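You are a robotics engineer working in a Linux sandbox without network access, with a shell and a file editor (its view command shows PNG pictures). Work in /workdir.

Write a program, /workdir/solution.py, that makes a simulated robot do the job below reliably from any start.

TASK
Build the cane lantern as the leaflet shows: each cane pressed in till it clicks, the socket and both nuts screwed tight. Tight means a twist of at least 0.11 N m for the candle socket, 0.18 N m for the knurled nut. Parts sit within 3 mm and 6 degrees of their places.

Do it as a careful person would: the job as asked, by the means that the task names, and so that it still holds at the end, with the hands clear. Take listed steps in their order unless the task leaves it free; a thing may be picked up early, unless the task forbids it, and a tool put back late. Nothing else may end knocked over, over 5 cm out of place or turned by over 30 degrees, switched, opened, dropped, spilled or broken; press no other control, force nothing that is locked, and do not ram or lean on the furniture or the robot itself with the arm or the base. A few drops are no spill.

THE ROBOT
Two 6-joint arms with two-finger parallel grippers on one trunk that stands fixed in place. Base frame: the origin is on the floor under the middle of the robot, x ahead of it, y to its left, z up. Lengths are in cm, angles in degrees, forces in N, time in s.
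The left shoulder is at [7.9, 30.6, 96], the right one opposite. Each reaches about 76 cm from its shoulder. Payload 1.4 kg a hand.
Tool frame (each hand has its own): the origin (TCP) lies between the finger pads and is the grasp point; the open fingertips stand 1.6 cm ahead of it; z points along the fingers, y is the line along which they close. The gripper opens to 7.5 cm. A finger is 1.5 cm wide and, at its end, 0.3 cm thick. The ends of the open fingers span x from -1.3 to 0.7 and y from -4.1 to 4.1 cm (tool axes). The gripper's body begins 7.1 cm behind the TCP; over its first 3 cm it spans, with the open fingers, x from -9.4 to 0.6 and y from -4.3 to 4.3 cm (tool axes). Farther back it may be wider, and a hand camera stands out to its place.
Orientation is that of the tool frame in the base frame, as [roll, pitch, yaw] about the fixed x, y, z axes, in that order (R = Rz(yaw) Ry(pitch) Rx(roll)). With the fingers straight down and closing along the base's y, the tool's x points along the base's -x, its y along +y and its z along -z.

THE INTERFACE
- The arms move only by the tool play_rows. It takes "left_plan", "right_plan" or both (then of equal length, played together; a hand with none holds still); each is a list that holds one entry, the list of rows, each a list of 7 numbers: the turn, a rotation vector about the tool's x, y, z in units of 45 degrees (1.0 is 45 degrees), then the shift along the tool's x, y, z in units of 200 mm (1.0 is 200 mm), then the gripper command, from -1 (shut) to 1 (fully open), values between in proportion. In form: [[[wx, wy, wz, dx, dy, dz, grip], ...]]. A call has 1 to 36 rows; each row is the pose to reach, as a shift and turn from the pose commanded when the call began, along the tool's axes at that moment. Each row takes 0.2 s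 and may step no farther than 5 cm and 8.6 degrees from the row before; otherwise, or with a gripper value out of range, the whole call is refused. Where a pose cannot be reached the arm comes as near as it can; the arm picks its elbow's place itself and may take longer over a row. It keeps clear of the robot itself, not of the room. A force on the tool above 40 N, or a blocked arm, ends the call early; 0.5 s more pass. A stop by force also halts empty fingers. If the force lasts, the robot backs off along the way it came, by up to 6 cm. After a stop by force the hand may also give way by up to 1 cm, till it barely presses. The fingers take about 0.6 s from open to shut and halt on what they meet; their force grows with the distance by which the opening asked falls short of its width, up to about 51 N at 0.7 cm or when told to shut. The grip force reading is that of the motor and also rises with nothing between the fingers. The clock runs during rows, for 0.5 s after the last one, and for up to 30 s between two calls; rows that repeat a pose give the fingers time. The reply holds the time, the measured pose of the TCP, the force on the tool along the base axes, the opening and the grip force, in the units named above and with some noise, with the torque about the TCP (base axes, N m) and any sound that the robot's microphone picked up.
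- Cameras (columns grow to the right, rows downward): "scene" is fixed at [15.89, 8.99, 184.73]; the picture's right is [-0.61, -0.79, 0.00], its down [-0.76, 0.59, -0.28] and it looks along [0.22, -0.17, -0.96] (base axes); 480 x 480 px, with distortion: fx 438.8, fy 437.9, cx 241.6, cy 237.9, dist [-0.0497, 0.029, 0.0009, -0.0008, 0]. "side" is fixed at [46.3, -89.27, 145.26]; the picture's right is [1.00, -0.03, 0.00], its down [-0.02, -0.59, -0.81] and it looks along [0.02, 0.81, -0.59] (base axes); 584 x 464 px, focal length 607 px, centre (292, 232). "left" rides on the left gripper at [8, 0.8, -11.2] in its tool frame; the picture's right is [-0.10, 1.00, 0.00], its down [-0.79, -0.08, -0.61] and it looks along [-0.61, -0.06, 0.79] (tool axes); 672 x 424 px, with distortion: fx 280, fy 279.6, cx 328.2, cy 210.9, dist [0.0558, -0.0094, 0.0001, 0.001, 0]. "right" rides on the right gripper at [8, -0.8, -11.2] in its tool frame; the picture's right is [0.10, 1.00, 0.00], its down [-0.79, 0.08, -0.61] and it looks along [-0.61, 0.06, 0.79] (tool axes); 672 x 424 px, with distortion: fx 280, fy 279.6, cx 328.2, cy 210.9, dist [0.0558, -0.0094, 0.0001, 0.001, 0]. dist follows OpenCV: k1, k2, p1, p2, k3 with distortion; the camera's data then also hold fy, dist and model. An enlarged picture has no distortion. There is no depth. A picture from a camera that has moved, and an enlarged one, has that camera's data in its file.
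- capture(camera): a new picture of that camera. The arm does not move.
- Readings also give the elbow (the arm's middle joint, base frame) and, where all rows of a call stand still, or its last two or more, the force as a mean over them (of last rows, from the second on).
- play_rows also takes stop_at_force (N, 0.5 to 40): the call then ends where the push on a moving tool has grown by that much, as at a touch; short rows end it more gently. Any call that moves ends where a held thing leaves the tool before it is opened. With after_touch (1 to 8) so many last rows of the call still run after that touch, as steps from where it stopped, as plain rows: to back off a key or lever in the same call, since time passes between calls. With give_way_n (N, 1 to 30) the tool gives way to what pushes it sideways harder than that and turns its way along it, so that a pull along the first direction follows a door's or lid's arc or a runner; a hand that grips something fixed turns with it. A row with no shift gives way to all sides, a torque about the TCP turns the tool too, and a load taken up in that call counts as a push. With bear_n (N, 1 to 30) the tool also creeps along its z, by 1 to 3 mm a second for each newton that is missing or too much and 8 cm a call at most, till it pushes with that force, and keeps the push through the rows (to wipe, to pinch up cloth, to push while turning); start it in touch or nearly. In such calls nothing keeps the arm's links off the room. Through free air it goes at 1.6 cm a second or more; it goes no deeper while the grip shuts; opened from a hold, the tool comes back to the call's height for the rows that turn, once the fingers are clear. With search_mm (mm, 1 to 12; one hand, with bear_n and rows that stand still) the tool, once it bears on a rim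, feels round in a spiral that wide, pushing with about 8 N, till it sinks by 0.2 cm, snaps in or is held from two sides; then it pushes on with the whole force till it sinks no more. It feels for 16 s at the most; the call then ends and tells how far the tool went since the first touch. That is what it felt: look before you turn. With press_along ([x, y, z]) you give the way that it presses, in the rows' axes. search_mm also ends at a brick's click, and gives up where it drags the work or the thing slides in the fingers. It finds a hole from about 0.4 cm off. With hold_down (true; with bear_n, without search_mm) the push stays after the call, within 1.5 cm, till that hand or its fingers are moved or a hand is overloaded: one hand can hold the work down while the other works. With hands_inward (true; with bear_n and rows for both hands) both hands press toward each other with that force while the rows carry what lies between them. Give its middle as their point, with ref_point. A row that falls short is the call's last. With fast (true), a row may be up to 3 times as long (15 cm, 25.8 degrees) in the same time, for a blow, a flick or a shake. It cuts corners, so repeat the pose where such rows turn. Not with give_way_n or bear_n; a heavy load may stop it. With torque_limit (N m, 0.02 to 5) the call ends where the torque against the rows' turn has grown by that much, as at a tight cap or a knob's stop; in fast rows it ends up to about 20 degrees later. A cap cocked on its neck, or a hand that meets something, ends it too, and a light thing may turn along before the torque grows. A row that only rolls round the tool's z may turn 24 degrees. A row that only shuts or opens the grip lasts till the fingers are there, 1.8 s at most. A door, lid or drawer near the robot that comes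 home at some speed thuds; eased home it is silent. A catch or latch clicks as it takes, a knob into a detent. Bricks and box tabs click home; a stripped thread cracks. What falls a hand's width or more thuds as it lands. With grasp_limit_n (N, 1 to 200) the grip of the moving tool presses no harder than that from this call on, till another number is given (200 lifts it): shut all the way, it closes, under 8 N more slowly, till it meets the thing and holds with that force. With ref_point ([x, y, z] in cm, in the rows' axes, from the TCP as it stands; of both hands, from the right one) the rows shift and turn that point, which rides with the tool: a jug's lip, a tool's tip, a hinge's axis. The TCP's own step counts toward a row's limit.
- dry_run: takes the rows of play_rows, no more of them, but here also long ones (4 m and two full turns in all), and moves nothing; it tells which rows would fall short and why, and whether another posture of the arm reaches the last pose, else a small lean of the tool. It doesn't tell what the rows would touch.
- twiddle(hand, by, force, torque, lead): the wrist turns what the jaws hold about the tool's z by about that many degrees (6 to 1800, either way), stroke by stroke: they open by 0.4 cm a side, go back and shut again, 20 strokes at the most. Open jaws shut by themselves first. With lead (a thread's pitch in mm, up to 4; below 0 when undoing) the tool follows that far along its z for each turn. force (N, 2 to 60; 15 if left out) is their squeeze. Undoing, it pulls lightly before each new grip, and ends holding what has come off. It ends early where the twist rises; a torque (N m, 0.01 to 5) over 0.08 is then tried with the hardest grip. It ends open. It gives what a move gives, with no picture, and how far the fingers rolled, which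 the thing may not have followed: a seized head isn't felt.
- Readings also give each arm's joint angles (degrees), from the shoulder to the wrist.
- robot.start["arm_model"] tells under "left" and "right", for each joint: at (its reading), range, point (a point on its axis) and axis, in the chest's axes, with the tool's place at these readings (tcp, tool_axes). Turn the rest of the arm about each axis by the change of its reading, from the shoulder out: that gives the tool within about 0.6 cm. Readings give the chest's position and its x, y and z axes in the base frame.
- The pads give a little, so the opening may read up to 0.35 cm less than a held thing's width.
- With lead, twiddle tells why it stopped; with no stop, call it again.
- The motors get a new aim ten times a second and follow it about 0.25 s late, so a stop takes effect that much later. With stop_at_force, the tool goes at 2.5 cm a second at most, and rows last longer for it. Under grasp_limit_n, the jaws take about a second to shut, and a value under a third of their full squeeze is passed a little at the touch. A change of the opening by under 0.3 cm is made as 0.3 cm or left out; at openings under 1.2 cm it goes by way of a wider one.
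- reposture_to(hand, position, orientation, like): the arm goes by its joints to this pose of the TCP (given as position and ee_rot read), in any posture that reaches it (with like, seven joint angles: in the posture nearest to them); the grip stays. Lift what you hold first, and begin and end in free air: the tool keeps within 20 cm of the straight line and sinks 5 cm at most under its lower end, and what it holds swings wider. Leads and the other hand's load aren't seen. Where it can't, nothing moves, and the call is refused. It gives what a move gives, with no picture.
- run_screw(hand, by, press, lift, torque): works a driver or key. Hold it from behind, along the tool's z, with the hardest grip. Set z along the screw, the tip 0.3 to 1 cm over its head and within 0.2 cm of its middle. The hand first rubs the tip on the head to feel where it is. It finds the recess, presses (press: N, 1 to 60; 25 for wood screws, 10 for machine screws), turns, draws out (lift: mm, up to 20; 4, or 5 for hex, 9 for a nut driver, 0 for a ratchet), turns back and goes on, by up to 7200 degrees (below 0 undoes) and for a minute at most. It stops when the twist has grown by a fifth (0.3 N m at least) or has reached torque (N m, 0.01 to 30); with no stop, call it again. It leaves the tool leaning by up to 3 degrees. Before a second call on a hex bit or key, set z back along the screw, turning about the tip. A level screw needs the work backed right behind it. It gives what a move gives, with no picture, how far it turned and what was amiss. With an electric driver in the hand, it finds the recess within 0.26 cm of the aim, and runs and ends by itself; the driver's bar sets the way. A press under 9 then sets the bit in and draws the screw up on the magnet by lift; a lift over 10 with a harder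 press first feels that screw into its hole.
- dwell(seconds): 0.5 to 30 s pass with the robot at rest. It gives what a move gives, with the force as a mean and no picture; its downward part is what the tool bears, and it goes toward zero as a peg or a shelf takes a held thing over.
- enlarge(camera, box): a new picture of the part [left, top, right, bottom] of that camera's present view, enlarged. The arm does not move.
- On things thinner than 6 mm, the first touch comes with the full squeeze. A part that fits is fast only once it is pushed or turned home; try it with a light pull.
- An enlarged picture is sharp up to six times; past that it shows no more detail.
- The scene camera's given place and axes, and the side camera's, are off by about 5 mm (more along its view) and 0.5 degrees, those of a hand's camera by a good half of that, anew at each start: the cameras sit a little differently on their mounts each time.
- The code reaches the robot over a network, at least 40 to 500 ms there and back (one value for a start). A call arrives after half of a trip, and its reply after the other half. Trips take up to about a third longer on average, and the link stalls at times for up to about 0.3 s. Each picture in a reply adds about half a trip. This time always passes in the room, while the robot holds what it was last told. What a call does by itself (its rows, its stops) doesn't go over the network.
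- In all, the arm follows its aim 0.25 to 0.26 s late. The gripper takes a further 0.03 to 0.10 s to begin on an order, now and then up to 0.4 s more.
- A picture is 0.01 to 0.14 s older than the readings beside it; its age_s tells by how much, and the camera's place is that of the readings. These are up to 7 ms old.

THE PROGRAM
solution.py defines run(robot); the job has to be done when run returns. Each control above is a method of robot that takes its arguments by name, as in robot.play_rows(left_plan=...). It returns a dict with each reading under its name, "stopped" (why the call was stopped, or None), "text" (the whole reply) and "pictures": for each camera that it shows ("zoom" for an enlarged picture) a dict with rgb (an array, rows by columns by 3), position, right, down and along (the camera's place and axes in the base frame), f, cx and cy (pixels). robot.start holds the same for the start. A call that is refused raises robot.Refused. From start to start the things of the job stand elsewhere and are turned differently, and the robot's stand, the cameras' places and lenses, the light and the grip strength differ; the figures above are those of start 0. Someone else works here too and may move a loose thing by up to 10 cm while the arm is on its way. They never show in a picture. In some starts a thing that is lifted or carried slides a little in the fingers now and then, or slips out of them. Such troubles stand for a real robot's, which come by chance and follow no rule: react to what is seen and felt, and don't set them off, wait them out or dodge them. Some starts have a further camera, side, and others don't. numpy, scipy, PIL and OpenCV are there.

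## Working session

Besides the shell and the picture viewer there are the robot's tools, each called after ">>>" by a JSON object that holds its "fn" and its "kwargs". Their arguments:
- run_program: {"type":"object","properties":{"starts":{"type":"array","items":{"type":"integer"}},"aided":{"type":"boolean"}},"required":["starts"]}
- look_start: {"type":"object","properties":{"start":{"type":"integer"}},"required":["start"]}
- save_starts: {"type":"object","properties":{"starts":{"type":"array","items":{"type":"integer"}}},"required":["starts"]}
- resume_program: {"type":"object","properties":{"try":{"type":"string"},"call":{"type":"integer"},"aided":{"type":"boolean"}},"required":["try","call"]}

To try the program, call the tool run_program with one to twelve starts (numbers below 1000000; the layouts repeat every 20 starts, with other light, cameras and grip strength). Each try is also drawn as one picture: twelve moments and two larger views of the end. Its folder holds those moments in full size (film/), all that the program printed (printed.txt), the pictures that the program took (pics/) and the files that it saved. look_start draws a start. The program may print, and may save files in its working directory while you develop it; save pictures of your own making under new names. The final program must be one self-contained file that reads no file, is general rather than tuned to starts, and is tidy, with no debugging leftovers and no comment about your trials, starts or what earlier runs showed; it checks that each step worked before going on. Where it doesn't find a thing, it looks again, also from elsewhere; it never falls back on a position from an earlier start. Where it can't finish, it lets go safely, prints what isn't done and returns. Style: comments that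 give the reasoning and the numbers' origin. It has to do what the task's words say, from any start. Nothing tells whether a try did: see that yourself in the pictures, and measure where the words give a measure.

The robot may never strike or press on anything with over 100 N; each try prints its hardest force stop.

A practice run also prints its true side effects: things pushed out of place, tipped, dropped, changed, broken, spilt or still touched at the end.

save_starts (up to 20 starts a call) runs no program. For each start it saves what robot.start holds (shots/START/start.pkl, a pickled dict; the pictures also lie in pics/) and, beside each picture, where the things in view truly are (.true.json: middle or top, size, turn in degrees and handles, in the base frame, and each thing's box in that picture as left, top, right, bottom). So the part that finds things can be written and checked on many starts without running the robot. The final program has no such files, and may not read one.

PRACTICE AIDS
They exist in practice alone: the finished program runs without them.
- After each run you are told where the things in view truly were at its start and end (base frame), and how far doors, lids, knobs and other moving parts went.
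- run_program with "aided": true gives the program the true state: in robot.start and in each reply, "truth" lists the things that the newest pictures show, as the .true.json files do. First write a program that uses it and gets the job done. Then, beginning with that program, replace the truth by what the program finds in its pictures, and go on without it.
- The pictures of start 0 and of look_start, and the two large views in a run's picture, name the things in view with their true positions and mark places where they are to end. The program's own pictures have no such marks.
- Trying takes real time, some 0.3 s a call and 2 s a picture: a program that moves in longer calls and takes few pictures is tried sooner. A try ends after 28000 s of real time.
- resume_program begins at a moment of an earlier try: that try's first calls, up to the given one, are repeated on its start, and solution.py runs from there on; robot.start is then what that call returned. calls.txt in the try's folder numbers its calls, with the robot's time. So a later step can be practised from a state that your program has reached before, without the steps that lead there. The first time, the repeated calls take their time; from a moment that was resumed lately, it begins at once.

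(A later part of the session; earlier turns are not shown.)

```bash
cd /workdir; cat src/e_arm.py
```

```text
# ---------------------------------------------------------------- one arm

JOINTS = [0, 1, 3, 4, 5, 6]  # the third of the seven listed joints never moves
SPRINGS = np.radians([80, 80, 80, 10, 10, 10])  # N m per degree that a joint lags, from pressing on a table
MID_POSTURE = np.array([20.0, 35, 85, 55, 90, 0])  # the joint angles over the middle of the table
FULL_OPENING = 7.5
PINCH = np.array([0, 0, 1.0])  # parts are taken with their axis through this point, 0.6 behind the fingertips


def pinching(point, heading, lean):
    """The hand pose that has an upright axis between the pads and the fingers' lowest corner level with point."""
    above = 0.6 * (np.cos(np.radians(lean)) + abs(np.sin(np.radians(lean))))
    return hand_pose(point + above * UP, heading, lean) @ frame(-PINCH)


# A finger in slices: z in the tool frame, x of its back edge (the front edge is at 0.6), and its inner and outer
# faces as distances from the pad.  The ends are from the robot's description, the rest is from pictures.
FINGER = np.array([[1.6, -0.6, 0.0, 0.3], [-0.7, -2.55, 0.0, 0.7], [-4.9, -6.2, 0.5, 2.2], [-7.1, -9.4, 0.8, 2.4]])


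def finger_corners(opening, side, margin):
    return np.array([[x, side * (opening / 2 + y), z + margin] for z, back, inner, outer in FINGER
                     for x in (back - margin, 0.6 + margin) for y in (inner - margin, outer + margin)])


@lru_cache(None)
def hand_points(opening):
    """Points on fingers, body and camera, in the tool frame."""
    points = []
    for z in np.arange(1.6, -7.2, -0.58):
        back, inner, outer = (np.interp(-z, -FINGER[:, 0], FINGER[:, k]) for k in (1, 2, 3))
        points += [[x, side * (opening / 2 + y), z] for x in np.linspace(back, 0.6, 3 + int(-back))
                   for y in (inner, outer) for side in (-1, 1)]
    points += [[x, y, -7.1] for x in np.linspace(-9.4, 0.6, 9) for y in np.linspace(-4.3, 4.3, 8)]
    points += [[x, y, -10.1] for x in (-9.4, 0.6) for y in np.linspace(-4.3, 4.3, 8)]
    points += [[x, y, -11.2] + 1.6 * side * axis for x, y in ((8, -0.8), (8, 0.8)) for axis in np.eye(3) for side in (-1, 1)]
    points += [[x, 0, -11.2] for x in (2, 3.5, 5)]
    return np.array(points)


class Arm:
    """Moves one arm to true poses.

    The readings are off by some degrees: each joint has an offset that changes slowly with its angle and load.
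    Once the offsets and the camera's seat are known, poses are converted between "as read" and "true" both ways.
    """

    def __init__(self, robot, side):
        self.robot, self.side = robot, side
        start, model = robot.start, robot.start['arm_model'][side]
        chest = frame(start['chest position'], squared_up(np.array(start['chest axes']).T))
        self.rest = np.array(model['at'])[JOINTS]
        self.limits = np.array(model['range'], float)[JOINTS]
        self.pivots = carried(chest, np.array(model['point'])[JOINTS])
        self.axes = np.array(model['axis'])[JOINTS] @ chest[:3, :3].T
        self.axes /= np.linalg.norm(self.axes, axis=1)[:, None]
        self.rest_tool = chest @ frame(model['tcp'], squared_up(np.array(model['tool_axes']).T))
        self.shoulder = self.pivots[0]
        self.outward = np.sign(self.shoulder[1])
        self.offset_terms = np.zeros((4, 6))
        self.opening = FULL_OPENING
        self.middle = 0.0  # the y at which the fingers really meet, learned from looking at what they hold
        self.name = None  # the part between the fingers
        self.load, self.held = None, None  # once it is lifted: its shape, and its pose in the tool frame
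        self.origin = None  # the poses of hand and part where it was taken
        self.weight = 0.0
        self.trail = np.zeros(6)
        self.heard = ''
        self.take_readings(start)
        self.command = self.read.copy()
        self.lens = start['pictures'][side]
        # The camera's seat is from the robot's description; the places stated with pictures are some mm off.
        axes = np.array([[-0.098 * self.outward, 0.995, 0], [-0.787, -0.078 * self.outward, -0.612],
                         [-0.609, -0.060 * self.outward, 0.791]])
        self.stated_seat = frame([8, 0.8 * self.outward, -11.2], squared_up(axes.T))
        self.seat = self.stated_seat.copy()

    # Kinematics

    def forward(self, q):
        """The tool's pose, and its Jacobian in cm and degrees per degree."""
        R, t, axes, pivots = np.eye(3), np.zeros(3), [], []
        for axis, pivot, angle in zip(self.axes, self.pivots, q - self.rest):
            axes.append(R @ axis)
            pivots.append(R @ pivot + t)
            turn = rot(axis * angle)
            t, R = t + R @ (pivot - turn @ pivot), R @ turn
        T = frame(t, R) @ self.rest_tool
        return T, np.vstack([np.radians(np.cross(axes, T[:3, 3] - pivots)).T, np.transpose(axes)])

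    def solve(self, T):
        """Joint angles for a pose, and how far (cm, or 3 degrees) they fall short of it."""
        swing = bearing(T[:3, 3] - self.shoulder)
        q = np.r_[swing * self.axes[0, 2], MID_POSTURE[1:]]
        seed, jacobian = self.forward(q)
        q[5] = wrapped(heading_of(T) - heading_of(seed)) * np.sign(jacobian[5, 5])
        weight = np.array([1, 1, 1, 0.35, 0.35, 0.35])
        for _ in range(30):
            q = np.clip(q, *self.limits.T)
            now, jacobian = self.forward(q)
            miss, jacobian = gap_to(now, T) * weight, jacobian * weight[:, None]
            if np.linalg.norm(miss) < 0.003:
                break
            step = np.linalg.solve(jacobian.T @ jacobian + 1e-4 * np.eye(6), jacobian.T @ miss)
            q = q + step * min(1, 25 / np.abs(step).max())
        return q, np.linalg.norm(miss)

    def slack(self, T):
        """Degrees left to the nearest joint stop, less 2 for the model's error; negative out of reach."""
        q, miss = self.solve(T)
        if miss > 0.05:
            return -miss
        q = q - self.offsets(q)
        room = np.minimum(q - self.limits[:, 0], self.limits[:, 1] - q)
        # The elbow is straight at about 15 degrees, and a nearly straight arm is hard to steer.  The other bounds
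        # keep upper arm, forearm and hand off the trunk, as dry runs show it.
        nearest = flat_distance(carried(T, [[8, 0, -11.2], [-9, 0, -8], [0, 0, -20]]), np.zeros(3)).min()
        return min(room.min() - 2, q[2] - 24, 2 * min(66 - q[0], q[1] + 22, 143 - q[2] - max(q[0] - 5, 0) / 2), 4 * (nearest - 19))

    def offset_basis(self, q):
        """What a joint's offset may follow: nothing, its angle (twice), and the lever that gravity has on it."""
        angle = np.radians(q - MID_POSTURE)
        return np.array([np.ones(6), np.sin(angle), np.cos(angle) - 1, 3 * self.forward(q)[1][2]])

    def offsets(self, q):
        return np.sum(self.offset_terms * self.offset_basis(q), 0)

    def as_true(self, read, q):
        return self.forward(q + self.offsets(q))[0] @ inv(self.forward(q)[0]) @ read

    def as_read(self, T):
        q = self.solve(T)[0]
        return self.forward(q - self.offsets(q - self.offsets(q)))[0] @ inv(self.forward(q)[0]) @ T

    def sprung(self, command, force, point):
        """The command that, with the tool held at the given one, exerts force (N) at a point of the tool frame."""
        q = self.solve(command)[0]
        now, jacobian = self.forward(q)
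        moment = np.cross(now[:3, :3] @ point, force)
        torques = (np.degrees(jacobian[:3]).T @ force + jacobian[3:].T @ moment) / 100
        return self.forward(q + torques / SPRINGS)[0] @ inv(now) @ command

    def command_for(self, goal):
        command = self.as_read(goal)
        return command if self.load is None else self.sprung(command, self.weight * UP, self.held[:3, 3])

    # Readings

    def take_readings(self, reply):
        roll, pitch, yaw = reply[self.side + '_ee_rot']
        self.read = frame(reply[self.side + '_position'], rot([0, 0, yaw]) @ rot([0, pitch, 0]) @ rot([roll, 0, 0]))
        self.q = np.array(reply[self.side + '_joint angles'])[JOINTS]
        self.width = reply[self.side + '_width']
        self.twist = reply[self.side + '_moment'][2]
        self.met_twist = 'torque' in (reply.get('stopped') or '')
        self.heard += reply.get('heard') or ''
        self.reply = reply

    @property
    def pose(self):
        return self.as_true(self.read, self.q)

    def bulk(self):
        """Points on the hand and on what it holds, in the tool frame."""
        points = hand_points(round(max(self.opening, self.width), 1))
        return points if self.load is None else np.vstack([points, carried(self.held, self.load.hull(0))])

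    def look(self, points=None):
        """A picture from the hand's camera at its true pose, enlarged round the points if some are given."""
        box = None if points is None else self.view_from(self.pose, self.width).box_round(points)
        if box is None:
            picture = self.robot.capture(camera=self.side)['pictures'][self.side]
        else:
            picture = self.robot.enlarge(camera=self.side, box=box)['pictures']['zoom']
        return self.view_from(self.pose, self.width, picture)

    def view_from(self, pose, opening, picture=None):
        view = View(picture or self.lens, pose @ self.seat)
        view.fingers = [carried(pose, finger_corners(opening, side, 0.2)) for side in (-1, 1)]
        return view

    # Moves

    def play(self, commands, openings=None, **options):
        """Play commands (poses as read), one a row, with the opening asked in each row.  False if it was stopped."""
        openings = [self.opening] * len(commands) if openings is None else openings
        for first in range(0, len(commands), 36):
            part = commands[first:first + 36]
            steps = [inv(self.command) @ T for T in part]
            rows = [np.r_[rotvec(s[:3, :3]) / 45, s[:3, 3] / 20, 2 * w / FULL_OPENING - 1].tolist()
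                    for s, w in zip(steps, openings[first:])]
            self.take_readings(self.robot.play_rows(**{self.side + '_plan': [rows]}, **options))
            self.command, self.opening = part[-1], openings[first + len(part) - 1]
            fell_short = 'out of reach' in self.reply['text'] and np.linalg.norm((self.read - self.command)[:3, 3]) > 1.5
            if self.reply['stopped'] or fell_short:
                self.command = self.read.copy()
                return False
        return True

    @staticmethod
    def line(start, goal, speed):
        """Rows along a straight line, at speed in cm/s; a row lasts 0.2 s and may turn by 8.6 degrees."""
        gap = gap_to(start, goal)
        count = int(max(1, np.ceil(np.linalg.norm(gap[:3]) / (0.2 * speed)), np.ceil(np.linalg.norm(gap[3:]) / 8)))
        return [nudged(start, gap * k / count) for k in range(1, count + 1)]

    def sweep(self, start, goal, speed):
        """Rows that turn all joints evenly, which keeps clear of their stops, lifted where that way would sag."""
        (a, _), (b, _) = self.solve(start), self.solve(goal)
        ends = [gap_to(self.forward(q)[0], T) for q, T in ((a, start), (b, goal))]
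        way = [nudged(self.forward(a + (b - a) * s)[0], ends[0] * (1 - s) + ends[1] * s) for s in np.linspace(0, 1, 201)]
        gaps = np.array([gap_to(*pair) for pair in zip(way, way[1:])])
        effort = np.cumsum(np.maximum(np.linalg.norm(gaps[:, :3], axis=1) / (0.2 * speed), np.linalg.norm(gaps[:, 3:], axis=1) / 7))
        count, rows = int(np.ceil(effort[-1])), []
        for k in 1 + np.searchsorted(effort, effort[-1] * np.arange(1, count) / max(count, 1)):
            sag = np.interp(k, [0, 200], [start[2, 3], goal[2, 3]]) - way[k][2, 3]
            while sag > 0.3 and self.solve(raised(way[k], sag + 0.3))[1] > 0.01:
                sag -= 0.5
            rows.append(raised(way[k], max(sag, 0)))
        return rows + [goal]

    def way_up(self, pose, rise):
        """Poses that lead up from this one, drawn in as far as reach demands."""
        if self.slack(raised(pose, rise)) >= 0:
            return [raised(pose, rise)]
        inward, way, count = toward(bearing(self.shoulder - pose[:3, 3])), [pose], max(int(np.ceil(rise / 2)), 1)
        for _ in range(count):
            above = raised(way[-1], rise / count)
            drawn_in = (frame(above[:3, 3] + by * inward, above[:3, :3]) for by in np.arange(0, 6, 0.25))
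            way.append(next((T for T in drawn_in if self.slack(T) >= 0), above))
        return way[1:]

    def run_rows(self, commands):
        if not self.play(commands):
            raise Setback('a move was cut short')

    def move(self, *goals, speed=16.0, opening=None):
        """Go through true poses and let the arm come to rest.  Short or upright stretches are straight."""
        rows = [self.command]
        for goal in map(self.command_for, goals):
            gap = gap_to(rows[-1], goal)
            straight = np.linalg.norm(gap[:2]) < 4 and np.linalg.norm(gap[3:]) < 10
            rows += (self.line if straight else self.sweep)(rows[-1], goal, speed)
        if opening is not None:
            self.opening = opening
        self.trail = np.r_[0, 0, 0.25, 0, 0, 0]  # friction keeps a slowly sinking hand this far above its command
        self.run_rows(rows[1:] + rows[-1:] * (2 + int(speed / 6)))

    @property
    def tip(self):
        """The frame on the tool that is steered: the load's underside, or else the point between the pads."""
        return frame(PINCH) if self.load is None else frame(self.held[:3, 3])

    def aimed(self, goal):
        """The command for a true pose that allows for the way the tool trails its commands."""
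        return nudged(self.command_for(goal) @ self.tip, -self.trail) @ inv(self.tip)

    def steer(self, goal, learn=True):
        """A slow, short move.  Returns how far off it ends, and in free air makes up half of that next time:
        the joints stick and slip by about a millimetre, so that a full correction would overshoot."""
        target = self.aimed(goal)
        self.run_rows(self.line(self.command, target, 3) + [target])
        miss = gap_to(goal @ self.tip, self.pose @ self.tip)
        if learn:
            if np.linalg.norm(miss[:3]) > 2:
                raise Setback('the hand does not follow')
            self.trail = self.trail + np.clip(0.5 * miss, -0.4, 0.4)
        return miss[:3]

    def settle(self, goal, aside=0.08, height=np.inf):
        """Steer to a goal again and again till the tool is that close to it."""
        for _ in range(5):
            miss = self.steer(goal)
            if np.linalg.norm(miss[:2]) < aside and abs(miss[2]) < height:
                break

    def press(self, goal, force):
        """Push the load, which is stopped at goal, straight down with a force in N."""
        target = self.sprung(self.aimed(goal), -force * UP, self.tip[:3, 3])
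        self.run_rows(self.line(self.command, target, 3) + [target] * 3)

    def grip(self, opening, force=None):
        options = {} if force is None else {'grasp_limit_n': force}
        self.play([self.command] * 2, [opening] * 2, **options)
```

```bash
cd /workdir; cat src/c_view.py src/d_fit.py src/f_survey.py
```

```text
# ---------------------------------------------------------------- pictures

class View:
    """A picture with its camera."""

    def __init__(self, picture, pose=None):
        self.rgb = picture.get('rgb')
        self.pose = self.stated_pose(picture) if pose is None else pose
        self.f = np.array([picture['f'], picture.get('fy', picture['f'])], float)
        self.centre = np.array([picture['cx'], picture['cy']], float)
        self.dist = np.array(picture.get('dist', [0] * 5), float)
        self.size = np.array(self.rgb.shape[1::-1])
        self.fingers = []  # corner points of each finger, if the camera rides on a hand
        self._tones = None

    @staticmethod
    def stated_pose(picture):
        axes = np.array([picture['right'], picture['down'], picture['along']], float).T
        return frame(picture['position'], squared_up(axes))

    @property
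    def tones(self):
        if self._tones is None:
            self._tones = tones_of(cv2.GaussianBlur(self.rgb.astype(np.float32), (0, 0), 1.0))
        return self._tones

    def project(self, points):
        X = (np.asarray(points, float) - self.pose[:3, 3]) @ self.pose[:3, :3]
        depth = np.maximum(X[..., 2], 0.5)
        x, y = X[..., 0] / depth, X[..., 1] / depth
        if self.dist.any():
            k1, k2, p1, p2, k3 = self.dist
            r = np.minimum(x * x + y * y, 2.5)  # beyond the picture's corners the polynomial would fold back
            g = 1 + r * (k1 + r * (k2 + r * k3))
            x, y = x * g + 2 * p1 * x * y + p2 * (r + 2 * x * x), y * g + p1 * (r + 2 * y * y) + 2 * p2 * x * y
        return np.stack([x, y], -1) * self.f + self.centre

    def shows(self, pixels, margin=0):
        return np.all((pixels >= margin) & (pixels <= self.size - 1 - margin), axis=-1)

    def covered(self, pixels):
        """Which pixels show a finger."""
        hidden = np.zeros(len(pixels), bool)
        for corners in self.fingers:
            sides = ConvexHull(self.project(corners)).equations
            hidden |= np.all(pixels @ sides[:, :2].T + sides[:, 2] < 0, 1)
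        return hidden

    def clear(self, points):
        """Which points lie in the picture and not behind a finger."""
        pixels = self.project(points)
        return self.shows(pixels, 4) & ~self.covered(pixels)

    def pixels_per_cm(self, point):
        return self.f[0] / max((point - self.pose[:3, 3]) @ self.pose[:3, 2], 1.0)

    def box_round(self, points):
        """The part of the picture that holds these points, or None if they are out of sight."""
        pixels = self.project(points)
        low, high = np.maximum(pixels.min(0), 0), np.minimum(pixels.max(0), self.size)
        return [int(v) for v in np.r_[low, high]] if np.all(high - low > 12) else None


WARM, GREEN, LIGHT = 0, 1, 2


def tones_of(rgb):
    """Log colour ratios, which shade and exposure hardly change, and log brightness.

    Against the blue-grey table WARM is about +1 for wood and brass and +0.2 for the candle.  GREEN is about
    +0.3 for brass, -0.05 for wood and +0.03 for the glass.
    """
    r, g, b = np.log(np.moveaxis(rgb, -1, 0) + 8)
    return np.stack([r - b, g - (r + b) / 2, (r + g) / 2], -1).astype(np.float32)


def sampled(image, pixels):
    pixels = pixels.astype(np.float32)
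    return cv2.remap(image, pixels[..., 0], pixels[..., 1], cv2.INTER_LINEAR, borderMode=cv2.BORDER_REPLICATE)


# ---------------------------------------------------------------- fitting a part's outline to a picture

def ray_hits(eye, points, barrel, margin):
    """Where the rays from eye through points enter a barrel: 1 at the point itself, inf for a miss."""
    x, y, radius, low, high = barrel[:5]
    start, ray = eye[:2] - [x, y], points - eye
    a, b = np.sum(ray[:, :2] ** 2, 1) + 1e-9, ray[:, :2] @ start
    square = b * b - a * (start @ start - (radius + margin) ** 2)
    half = np.sqrt(np.maximum(square, 0)) / a
    levels = (np.array([[low - margin], [high + margin]]) - eye[2]) / (ray[:, 2] + 1e-9)
    enter, leave = np.maximum(-b / a - half, levels.min(0)), np.minimum(-b / a + half, levels.max(0))
    return np.where((square > 0) & (enter < leave), enter, np.inf)


def block_outline(half, eye):
    """The edges of a block, of these half sizes, that lie between a face that eye sees and one that it does not."""
    middle, axes = half[2] * UP, np.eye(3)
    for axis, first, second in product(range(3), (-1, 1), (-1, 1)):
        faces = np.array([first * axes[axis - 1], second * axes[axis - 2]])
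        facing = faces @ (eye - middle) > np.abs(faces) @ half
        if facing[0] != facing[1]:
            points = middle + faces.sum(0) * half + np.arange(0.2 - half[axis], half[axis], 0.25)[:, None] * axes[axis]
            yield points, 0 * points + axes[axis], 0 * points + faces.sum(0)


def outline(shape, eye):
    """Points on the edges that are seen from eye, with their tangents, outward directions and materials."""
    def circle(x, y, radius, z):
        out = toward(np.linspace(0, 360, int(np.clip(30 * radius, 20, 120)), endpoint=False))
        return [x, y, z] + radius * out, np.cross(UP, out), out

    if shape.laid:
        part, pose = shape.laid
        points, along, out, materials = outline(part, carried(inv(pose), eye))
        points, seen = carried(pose, points), np.ones(len(points), bool)
        for screen in shape.screens:
            seen &= ray_hits(eye, points, screen, 0.1) > 0.96
        return points[seen], along[seen] @ pose[:3, :3].T, out[seen] @ pose[:3, :3].T, materials[seen]
    edges = []
    for index, (x, y, radius, low, high, material) in enumerate(shape.barrels):
        for z, side in ((high, -1), (low, 1)):  # from above, the far half of the top and the near half of the base
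            points, along, out = circle(x, y, radius, z)
            seen = side * np.sum((eye - points) * out, 1) > 0
            edges.append((points[seen], along[seen], out[seen], material, index))
        distance = flat_distance(eye, [x, y, 0])
        heights = np.arange(low + 0.1, high, 0.2)[:, None]
        for side in (-1, 1) if distance > radius else ():
            out = toward(bearing(eye - [x, y, 0]) + side * np.degrees(np.arccos(radius / distance)))
            points = [x, y, 0] + radius * out + heights * UP
            edges.append((points, 0 * points + UP, 0 * points + out, material, index))
    edges += [(*circle(*hole[:4]), hole[4], -1) for hole in shape.holes]
    if shape.block:
        edges += [(*edge, WOOD, -1) for edge in block_outline(np.array(shape.block) / 2, eye)]

    points, along, out = (np.vstack([edge[k] for edge in edges]) for k in range(3))
    materials = np.vstack([np.tile(edge[3], (len(edge[0]), 1)) for edge in edges])
    owner = np.concatenate([np.full(len(edge[0]), edge[4]) for edge in edges])
    seen = np.ones(len(points), bool)
    for index, barrel in enumerate(shape.barrels + shape.screens):
        in_front = ray_hits(eye, points, barrel, 0.1) < 0.96
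        alike = (owner >= 0) & np.all(materials == barrel[5], 1) & (ray_hits(eye, points, barrel, 0.05) < np.inf)
        seen &= (owner == index) | ~(in_front | alike)
    return points[seen], along[seen], out[seen], materials[seen]


class Fit:
    """The pose at which a shape matches a picture, starting from a guess that may be reach cm off.

    spread holds how far the pose may be expected to differ from the guess: three shifts and three turns, along
    and about the axes of the frame `about` (the part's own if none is given).  support is the share of the
    outline in sight that has an edge on it.
    """

    def __init__(self, view, shape, guess, spread, reach, about=None):
        self.view, self.shape, self.guess, self.spread = view, shape, guess, np.array(spread, float)
        self.about = guess if about is None else about
        self.step = np.zeros(6)
        self.scale = view.pixels_per_cm(carried(guess, shape.height / 2 * UP))
        self.support, self.count = 0.0, 0
        if not self.trace():
            return
        span = min(reach, 0.25 + reach / 5)
        if reach > span:
            self.adjust(self.normals @ self.best_shift(reach), np.ones(self.count), reach)
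        for span in (span, span, max(span / 2, 0.15), 0.15, 0.1):
            if not self.trace():
                return
            self.adjust(*self.find_edges(span), span / 4)
        if self.trace():
            offsets, weights = self.find_edges(0.2)
            self.on_edge = (weights > 0.5) & (np.abs(offsets) < 0.8 + 0.05 * self.scale)
            self.support = self.on_edge.mean()

    def pose_at(self, step):
        return self.about @ frame(step[:3], rot(step[3:])) @ inv(self.about) @ self.guess

    @property
    def pose(self):
        return self.pose_at(self.step)

    def trace(self):
        """Project the outline at the present pose; False if too little of it is in sight."""
        view, pose = self.view, self.pose
        points, along, out, materials = outline(self.shape, carried(inv(pose), view.pose[:3, 3]))
        pixels, ahead, outside = (view.project(carried(pose, points + 0.01 * d)) for d in (0, along, out))
        normals = (ahead - pixels)[:, ::-1] * [1, -1]
        normals /= np.linalg.norm(normals, axis=1)[:, None] + 1e-12
        normals *= np.sign(np.sum(normals * (outside - pixels), 1))[:, None]
        seen = view.clear(carried(pose, points))
        self.points, self.pixels, self.normals, self.materials = points[seen], pixels[seen], normals[seen], materials[seen]
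        self.count = seen.sum()
        return self.count >= 12

    def best_shift(self, reach):
        """The shift in the picture that puts most of the outline on edges, tried in a shrunken copy."""
        shrink = min(1.0, (3 + 8 / reach) / self.scale)
        small = cv2.GaussianBlur(cv2.resize(self.view.tones, None, fx=shrink, fy=shrink, interpolation=cv2.INTER_AREA), (0, 0), 1)
        steps = np.arange(-int(reach * self.scale * shrink), int(reach * self.scale * shrink) + 1)
        shifts = np.stack(np.meshgrid(steps, steps), -1).reshape(-1, 2)
        places = (self.pixels[:, None] + 0.5) * shrink - 0.5 + shifts
        drop = sampled(small, places - self.normals[:, None]) - sampled(small, places + self.normals[:, None])
        score = np.clip(np.einsum('nsc,nc->ns', drop, self.materials), -0.1, 0.5).mean(0)
        return shifts[np.argmax(score * (1 - 0.1 * np.sum(shifts ** 2, 1) / steps[-1] ** 2))] / shrink

    def find_edges(self, span):
        """How many pixels outward of each outline point the clearest edge lies, and a weight for it."""
        blur = max(1.0, 0.025 * self.scale, 0.1 * span * self.scale)
        pitch = blur / 3
        rim = 8  # samples at either end that only feed the smoothing
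        half = int(span * self.scale / pitch) + 1
        offsets = np.arange(-half - rim, half + rim + 1) * pitch
        line = self.pixels[:, None] + self.normals[:, None] * offsets[:, None]
        beside = self.normals[:, None, ::-1] * [1, -1] * blur
        tones = np.mean([sampled(self.view.tones, line + k * beside) for k in (-1.5, 0, 1.5)], 0)
        profile = np.einsum('nsc,nc->ns', tones, self.materials)
        drop = -gaussian_filter1d(profile, 3, order=1)[:, rim:-rim] * 3 * np.hypot(1, 1.4 / blur) * np.sqrt(2 * np.pi)
        offsets = offsets[rim:-rim]
        peak = np.argmax((drop * (1 - 0.5 * (offsets / offsets[-1]) ** 2))[:, 1:-1], 1) + 1
        before, top, after = (drop[np.arange(len(peak)), peak + k] for k in (-1, 0, 1))
        between = np.clip((before - after) / np.minimum(2 * (before - 2 * top + after), -1e-9), -1, 1)
        return offsets[peak] + between * pitch, np.clip(top / 0.3, 0, 1) ** 2

    def adjust(self, offsets, weights, tolerance):
        """Move the pose so that the outline goes out by offsets, heeding misses beyond tolerance (cm) less."""
        def misses(step):
            moved = self.view.project(carried(self.pose_at(step), self.points)) - self.pixels
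            return (np.sum(moved * self.normals, 1) - offsets) / self.scale

        # Neighbouring points err alike, so the whole outline counts as 20 measurements of 0.03 cm each.
        worth = weights * 20 / self.count / max(0.03, tolerance / 2) ** 2
        for _ in range(4):
            miss = misses(self.step)
            slopes = np.stack([misses(self.step + 0.01 * unit) - miss for unit in np.eye(6)], 1) / 0.01
            weighted = slopes.T * worth / (1 + (miss / tolerance) ** 2)
            self.step = self.step - np.linalg.solve(weighted @ slopes + np.diag(self.spread ** -2),
                                                    weighted @ miss + self.step / self.spread ** 2)


# ---------------------------------------------------------------- finding the parts on the table

class TopView:
    """The table as seen from straight above, pieced together from enlarged pictures of one camera."""

    CELL = 0.25
    LEVEL = 1.2  # drawn for this height above the table, about the middle of the flat parts

    def __init__(self, views, table, shoulders):
        self.eye, self.table = views[0].pose[:3, 3], table
        x, y = np.meshgrid(np.arange(15, 95, self.CELL), np.arange(-70, 70, self.CELL), indexing='ij')
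        self.grid = np.stack([x, y, 0 * x + table + self.LEVEL], -1)
        tones, depth = np.zeros(self.grid.shape, np.float32), np.zeros(x.shape)
        for view in views:
            pixels = view.project(self.grid)
            inside = np.minimum(pixels, view.size - 1 - pixels).min(-1).clip(0, 10) * view.f[0]
            better = (inside > depth) & ~view.covered(pixels.reshape(-1, 2)).reshape(x.shape)
            tones[better] = sampled(cv2.GaussianBlur(view.tones, (0, 0), 1.0), pixels)[better]
            depth[better] = inside[better]

        middle = (depth > 0) & (np.abs(x - 55) < 18) & (np.abs(y) < 45)  # most of this is bare table
        self.warm, self.green, self.light = np.moveaxis(tones - np.median(tones[middle], 0), -1, 0)
        plain = (depth > 0) & (np.abs(self.warm) < 0.07) & (np.abs(self.green) < 0.04) & (np.abs(self.light) < 0.45)
        _, labels, stats, _ = cv2.connectedComponentsWithStats(self.opened(plain, 1.5), connectivity=4)
        self.top = self.filled(labels == 1 + np.argmax(stats[1:, cv2.CC_STAT_AREA]))
        self.in_sight = depth > 0
        self.timber = (self.warm > 0.35) & self.top
        self.brass = self.timber & (self.green > 0.075)
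        self.unclaimed = self.top.copy()
        self.likely = np.min([flat_distance(self.grid, s) for s in shoulders], 0) < 76  # the arms' reach

    def opened(self, mask, size):
        return cv2.morphologyEx(mask.astype(np.uint8), cv2.MORPH_OPEN, np.ones([int(size / self.CELL) | 1] * 2))

    @staticmethod
    def filled(mask):
        hull = cv2.convexHull(cv2.findNonZero(mask.astype(np.uint8)))
        return cv2.fillConvexPoly(np.zeros(mask.shape, np.uint8), hull, 1) > 0

    def distance_to(self, mask):
        return cv2.distanceTransform((~mask).astype(np.uint8), cv2.DIST_L2, 5) * self.CELL

    def along_ray(self, points, height):
        """Where the camera's rays through these points pass a height above the table."""
        ray = np.asarray(points, float) - self.eye
        return self.eye + ray * (self.table + height - self.eye[2]) / ray[..., 2:]

    def cells(self, points):
        """The (column, row) at which points are drawn."""
        return (self.along_ray(points, self.LEVEL) - self.grid[0, 0])[..., 1::-1] / self.CELL

    def bare(self, points):
        """Whether points at the table's height lie on its top and in front of the leaflet."""
        return sampled((self.top & self.likely).astype(np.float32), self.cells(points)[None])[0]

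    def mean_over(self, image, region):
        """At each cell, the mean of the image over a region of offsets (x, y) from it."""
        span = np.arange(-15, 15.01, self.CELL)
        kernel = region(*np.meshgrid(span, span, indexing='ij')).astype(np.float32)
        return cv2.filter2D(image.astype(np.float32), -1, kernel / kernel.sum(), borderType=cv2.BORDER_CONSTANT)

    def band(self, image, inner, outer):
        return self.mean_over(image, lambda x, y: (np.hypot(x, y) >= inner) & (np.hypot(x, y) < outer))

    def best(self, score, least, shape, height=LEVEL):
        """The place on the table with the highest score, which is then claimed; None if it is under least."""
        score = np.where(self.unclaimed & self.likely, cv2.GaussianBlur(score, (0, 0), 1), -np.inf)
        cell = np.unravel_index(np.argmax(score), score.shape)
        if score[cell] < least:
            return None
        pose = upright(np.r_[self.along_ray(self.grid[cell], height)[:2], self.table])
        self.claim(shape, pose)
        return pose

    def claim(self, shape, pose):
        drawn = np.zeros(self.top.shape, np.uint8)
        for barrel in shape.barrels + shape.screens:
            corners = self.cells(carried(pose, Shape([barrel]).hull(0.5)))
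            cv2.fillConvexPoly(drawn, cv2.convexHull(np.int32(np.round(corners))), 1)
        self.unclaimed &= drawn == 0

    def rack(self, side):
        length, width = np.array(RACK_SIZE) / 2
        inside = self.mean_over(self.timber, lambda x, y: (np.abs(x) < length) & (np.abs(y) < width))
        around = self.mean_over(self.timber, lambda x, y: (np.abs(x) < length + 2) & (np.abs(y) < width + 1.5))
        return self.best(np.where(self.grid[..., 1] * side > 0, 1.5 * inside - around, 0), 0.55, FULL_RACK)

    def foot(self, shape):
        """A wooden disc that is not hollow.  Once the ring is on, that is what shows, and it is drawn larger."""
        height = max(high for _, _, radius, _, high, _ in shape.barrels if radius > RING_BORE) - 0.8
        bore, rim = np.array([RING_BORE, PLATE_RADIUS]) * (1 + height / (self.eye[2] - self.table))
        inside = np.minimum(2 * self.band(self.timber, 0, bore), self.band(self.timber, bore, rim))
        pose = self.best(inside - self.band(self.timber, rim, rim + 1.5), 0.5, Shape(), height)
        if pose is None:
            return None
        posts = (STATIONS[list(POSTS), None] + np.linspace(2.5, 9, 14)[:, None] * UP)
        brass = cv2.GaussianBlur(self.brass.astype(np.float32), (0, 0), 2)
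        turned = [pose @ upright(0, yaw) for yaw in range(0, 180, 2)]
        pose = max(turned, key=lambda T: sampled(brass, self.cells(carried(T, posts))).sum())
        self.claim(shape, pose)
        return pose

    def ring(self):
        timber = self.timber & self.unclaimed
        score = (self.band(timber, RING_BORE, PLATE_RADIUS) - self.band(timber, 0, RING_BORE)
                 - 0.5 * self.band(timber, PLATE_RADIUS, PLATE_RADIUS + 1.5))
        return self.best(score, 0.6, RING, 0.7)

    def leave_out_leaflets(self):
        """The leaflet's drawings pass for parts.  They are the large wooden patches left, and all behind them."""
        timber = cv2.morphologyEx((self.timber & self.unclaimed).astype(np.uint8), cv2.MORPH_CLOSE, np.ones((5, 5)))
        _, labels, stats, _ = cv2.connectedComponentsWithStats(self.opened(timber, 1.0))
        wooden = np.bincount(labels.ravel(), ~self.brass.ravel()) * self.CELL ** 2
        drawings = (wooden > 15)[labels] & (labels > 0)
        self.likely &= self.distance_to(np.logical_or.accumulate(drawings, 0)) > 2.5

    def brass_disc(self, shape, height):
        """A socket or a nut.  The other kit's washer lies between them in size, so the rim must be where it belongs."""
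        brass, radius = self.brass & self.unclaimed, shape.radius
        clear = self.band(self.in_sight & ~brass, radius + 0.2, radius + 0.7)
        return self.best(self.band(brass, 0, radius - 0.1) + clear - 1, 0.55, shape, height)

    def drab(self):
        """The cells that hold no strong colour."""
        return self.distance_to((np.abs(self.warm) > 0.4) | (np.abs(self.green) > 0.07) | ~self.top) > 0.6

    def candle(self):
        """A pale spot that, unlike the leaflet's paper, stands out from the table on every side."""
        pale = self.drab() * (self.warm + 0.15 * self.light.clip(0))
        sides = [self.mean_over(pale, lambda x, y, d=d: np.hypot(x - d[0], y - d[1]) < 0.8)
                 for d in 3 * toward(np.arange(0, 360, 45))]
        return self.best(self.band(pale, 0, 1.9) - np.max(sides, 0), 0.03, CANDLE, CANDLE.height / 2)

    def up_along(self, image, heights):
        """At each cell, the mean of the image where the camera sees these heights above it."""
        return np.mean([sampled(image, self.cells(self.grid + (z - self.LEVEL) * UP)) for z in heights], 0)

    def tint(self):
        """The faint green of glass, and the cells in which it can be told."""
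        usable = self.drab() & self.unclaimed
        return usable * self.green.clip(-0.01, 0.03), usable

    def glass(self):
        """Only its wall shows: rings at several heights."""
        tint, usable = self.tint()
        wall, share = (self.up_along(self.band(image, GLASS.radius - 0.5, GLASS.radius), np.linspace(0.5, 7.1, 7))
                       for image in (tint, usable))
        return self.best(wall / np.maximum(share, 0.6) - self.band(tint, 6, 9), 0.011, GLASS)

    def stray_wood(self):
        return (self.timber & ~self.brass & self.unclaimed).astype(np.float32)

    def cane(self):
        wood = self.stray_wood()
        return self.best(self.up_along(wood, np.linspace(0.7, 7.5, 9)) - self.band(wood, 1, 2), 0.3, CANE)

    def fallen(self, image, least, shape):
        """A bar of a fallen part's size, at any turn."""
        def bar(yaw, margin):
            (c, s, _), (length, width) = toward(yaw), (shape.laid[0].height / 2 + margin, shape.height / 2 + margin)
            return self.mean_over(image, lambda x, y: (np.abs(c * x + s * y) < length) & (np.abs(c * y - s * x) < width))

        yaws = np.arange(0, 180, 7.5)
        scores = np.array([bar(yaw, 0) - bar(yaw, 1.5) / 2 for yaw in yaws])
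        pose = self.best(scores.max(0), least, Shape(), shape.height / 2)
        if pose is None:
            return None
        column, row = np.int32(np.round(self.cells(pose[:3, 3] + shape.height / 2 * UP)))
        return pose @ upright(0, yaws[np.argmax(scores[:, row, column])])

    def other_things(self):
        """Barrels over whatever else stands on the table, as tall as the other kit's pegs."""
        odd = self.opened((np.abs(self.warm) > 0.15) & self.unclaimed & (self.distance_to(~self.top) > 1), 1.0)
        lattice = (slice(None, None, 6),) * 2
        return [(x, y, 1.0, self.table, self.table + 10) for x, y, _ in self.grid[lattice][odd[lattice] > 0]]
```

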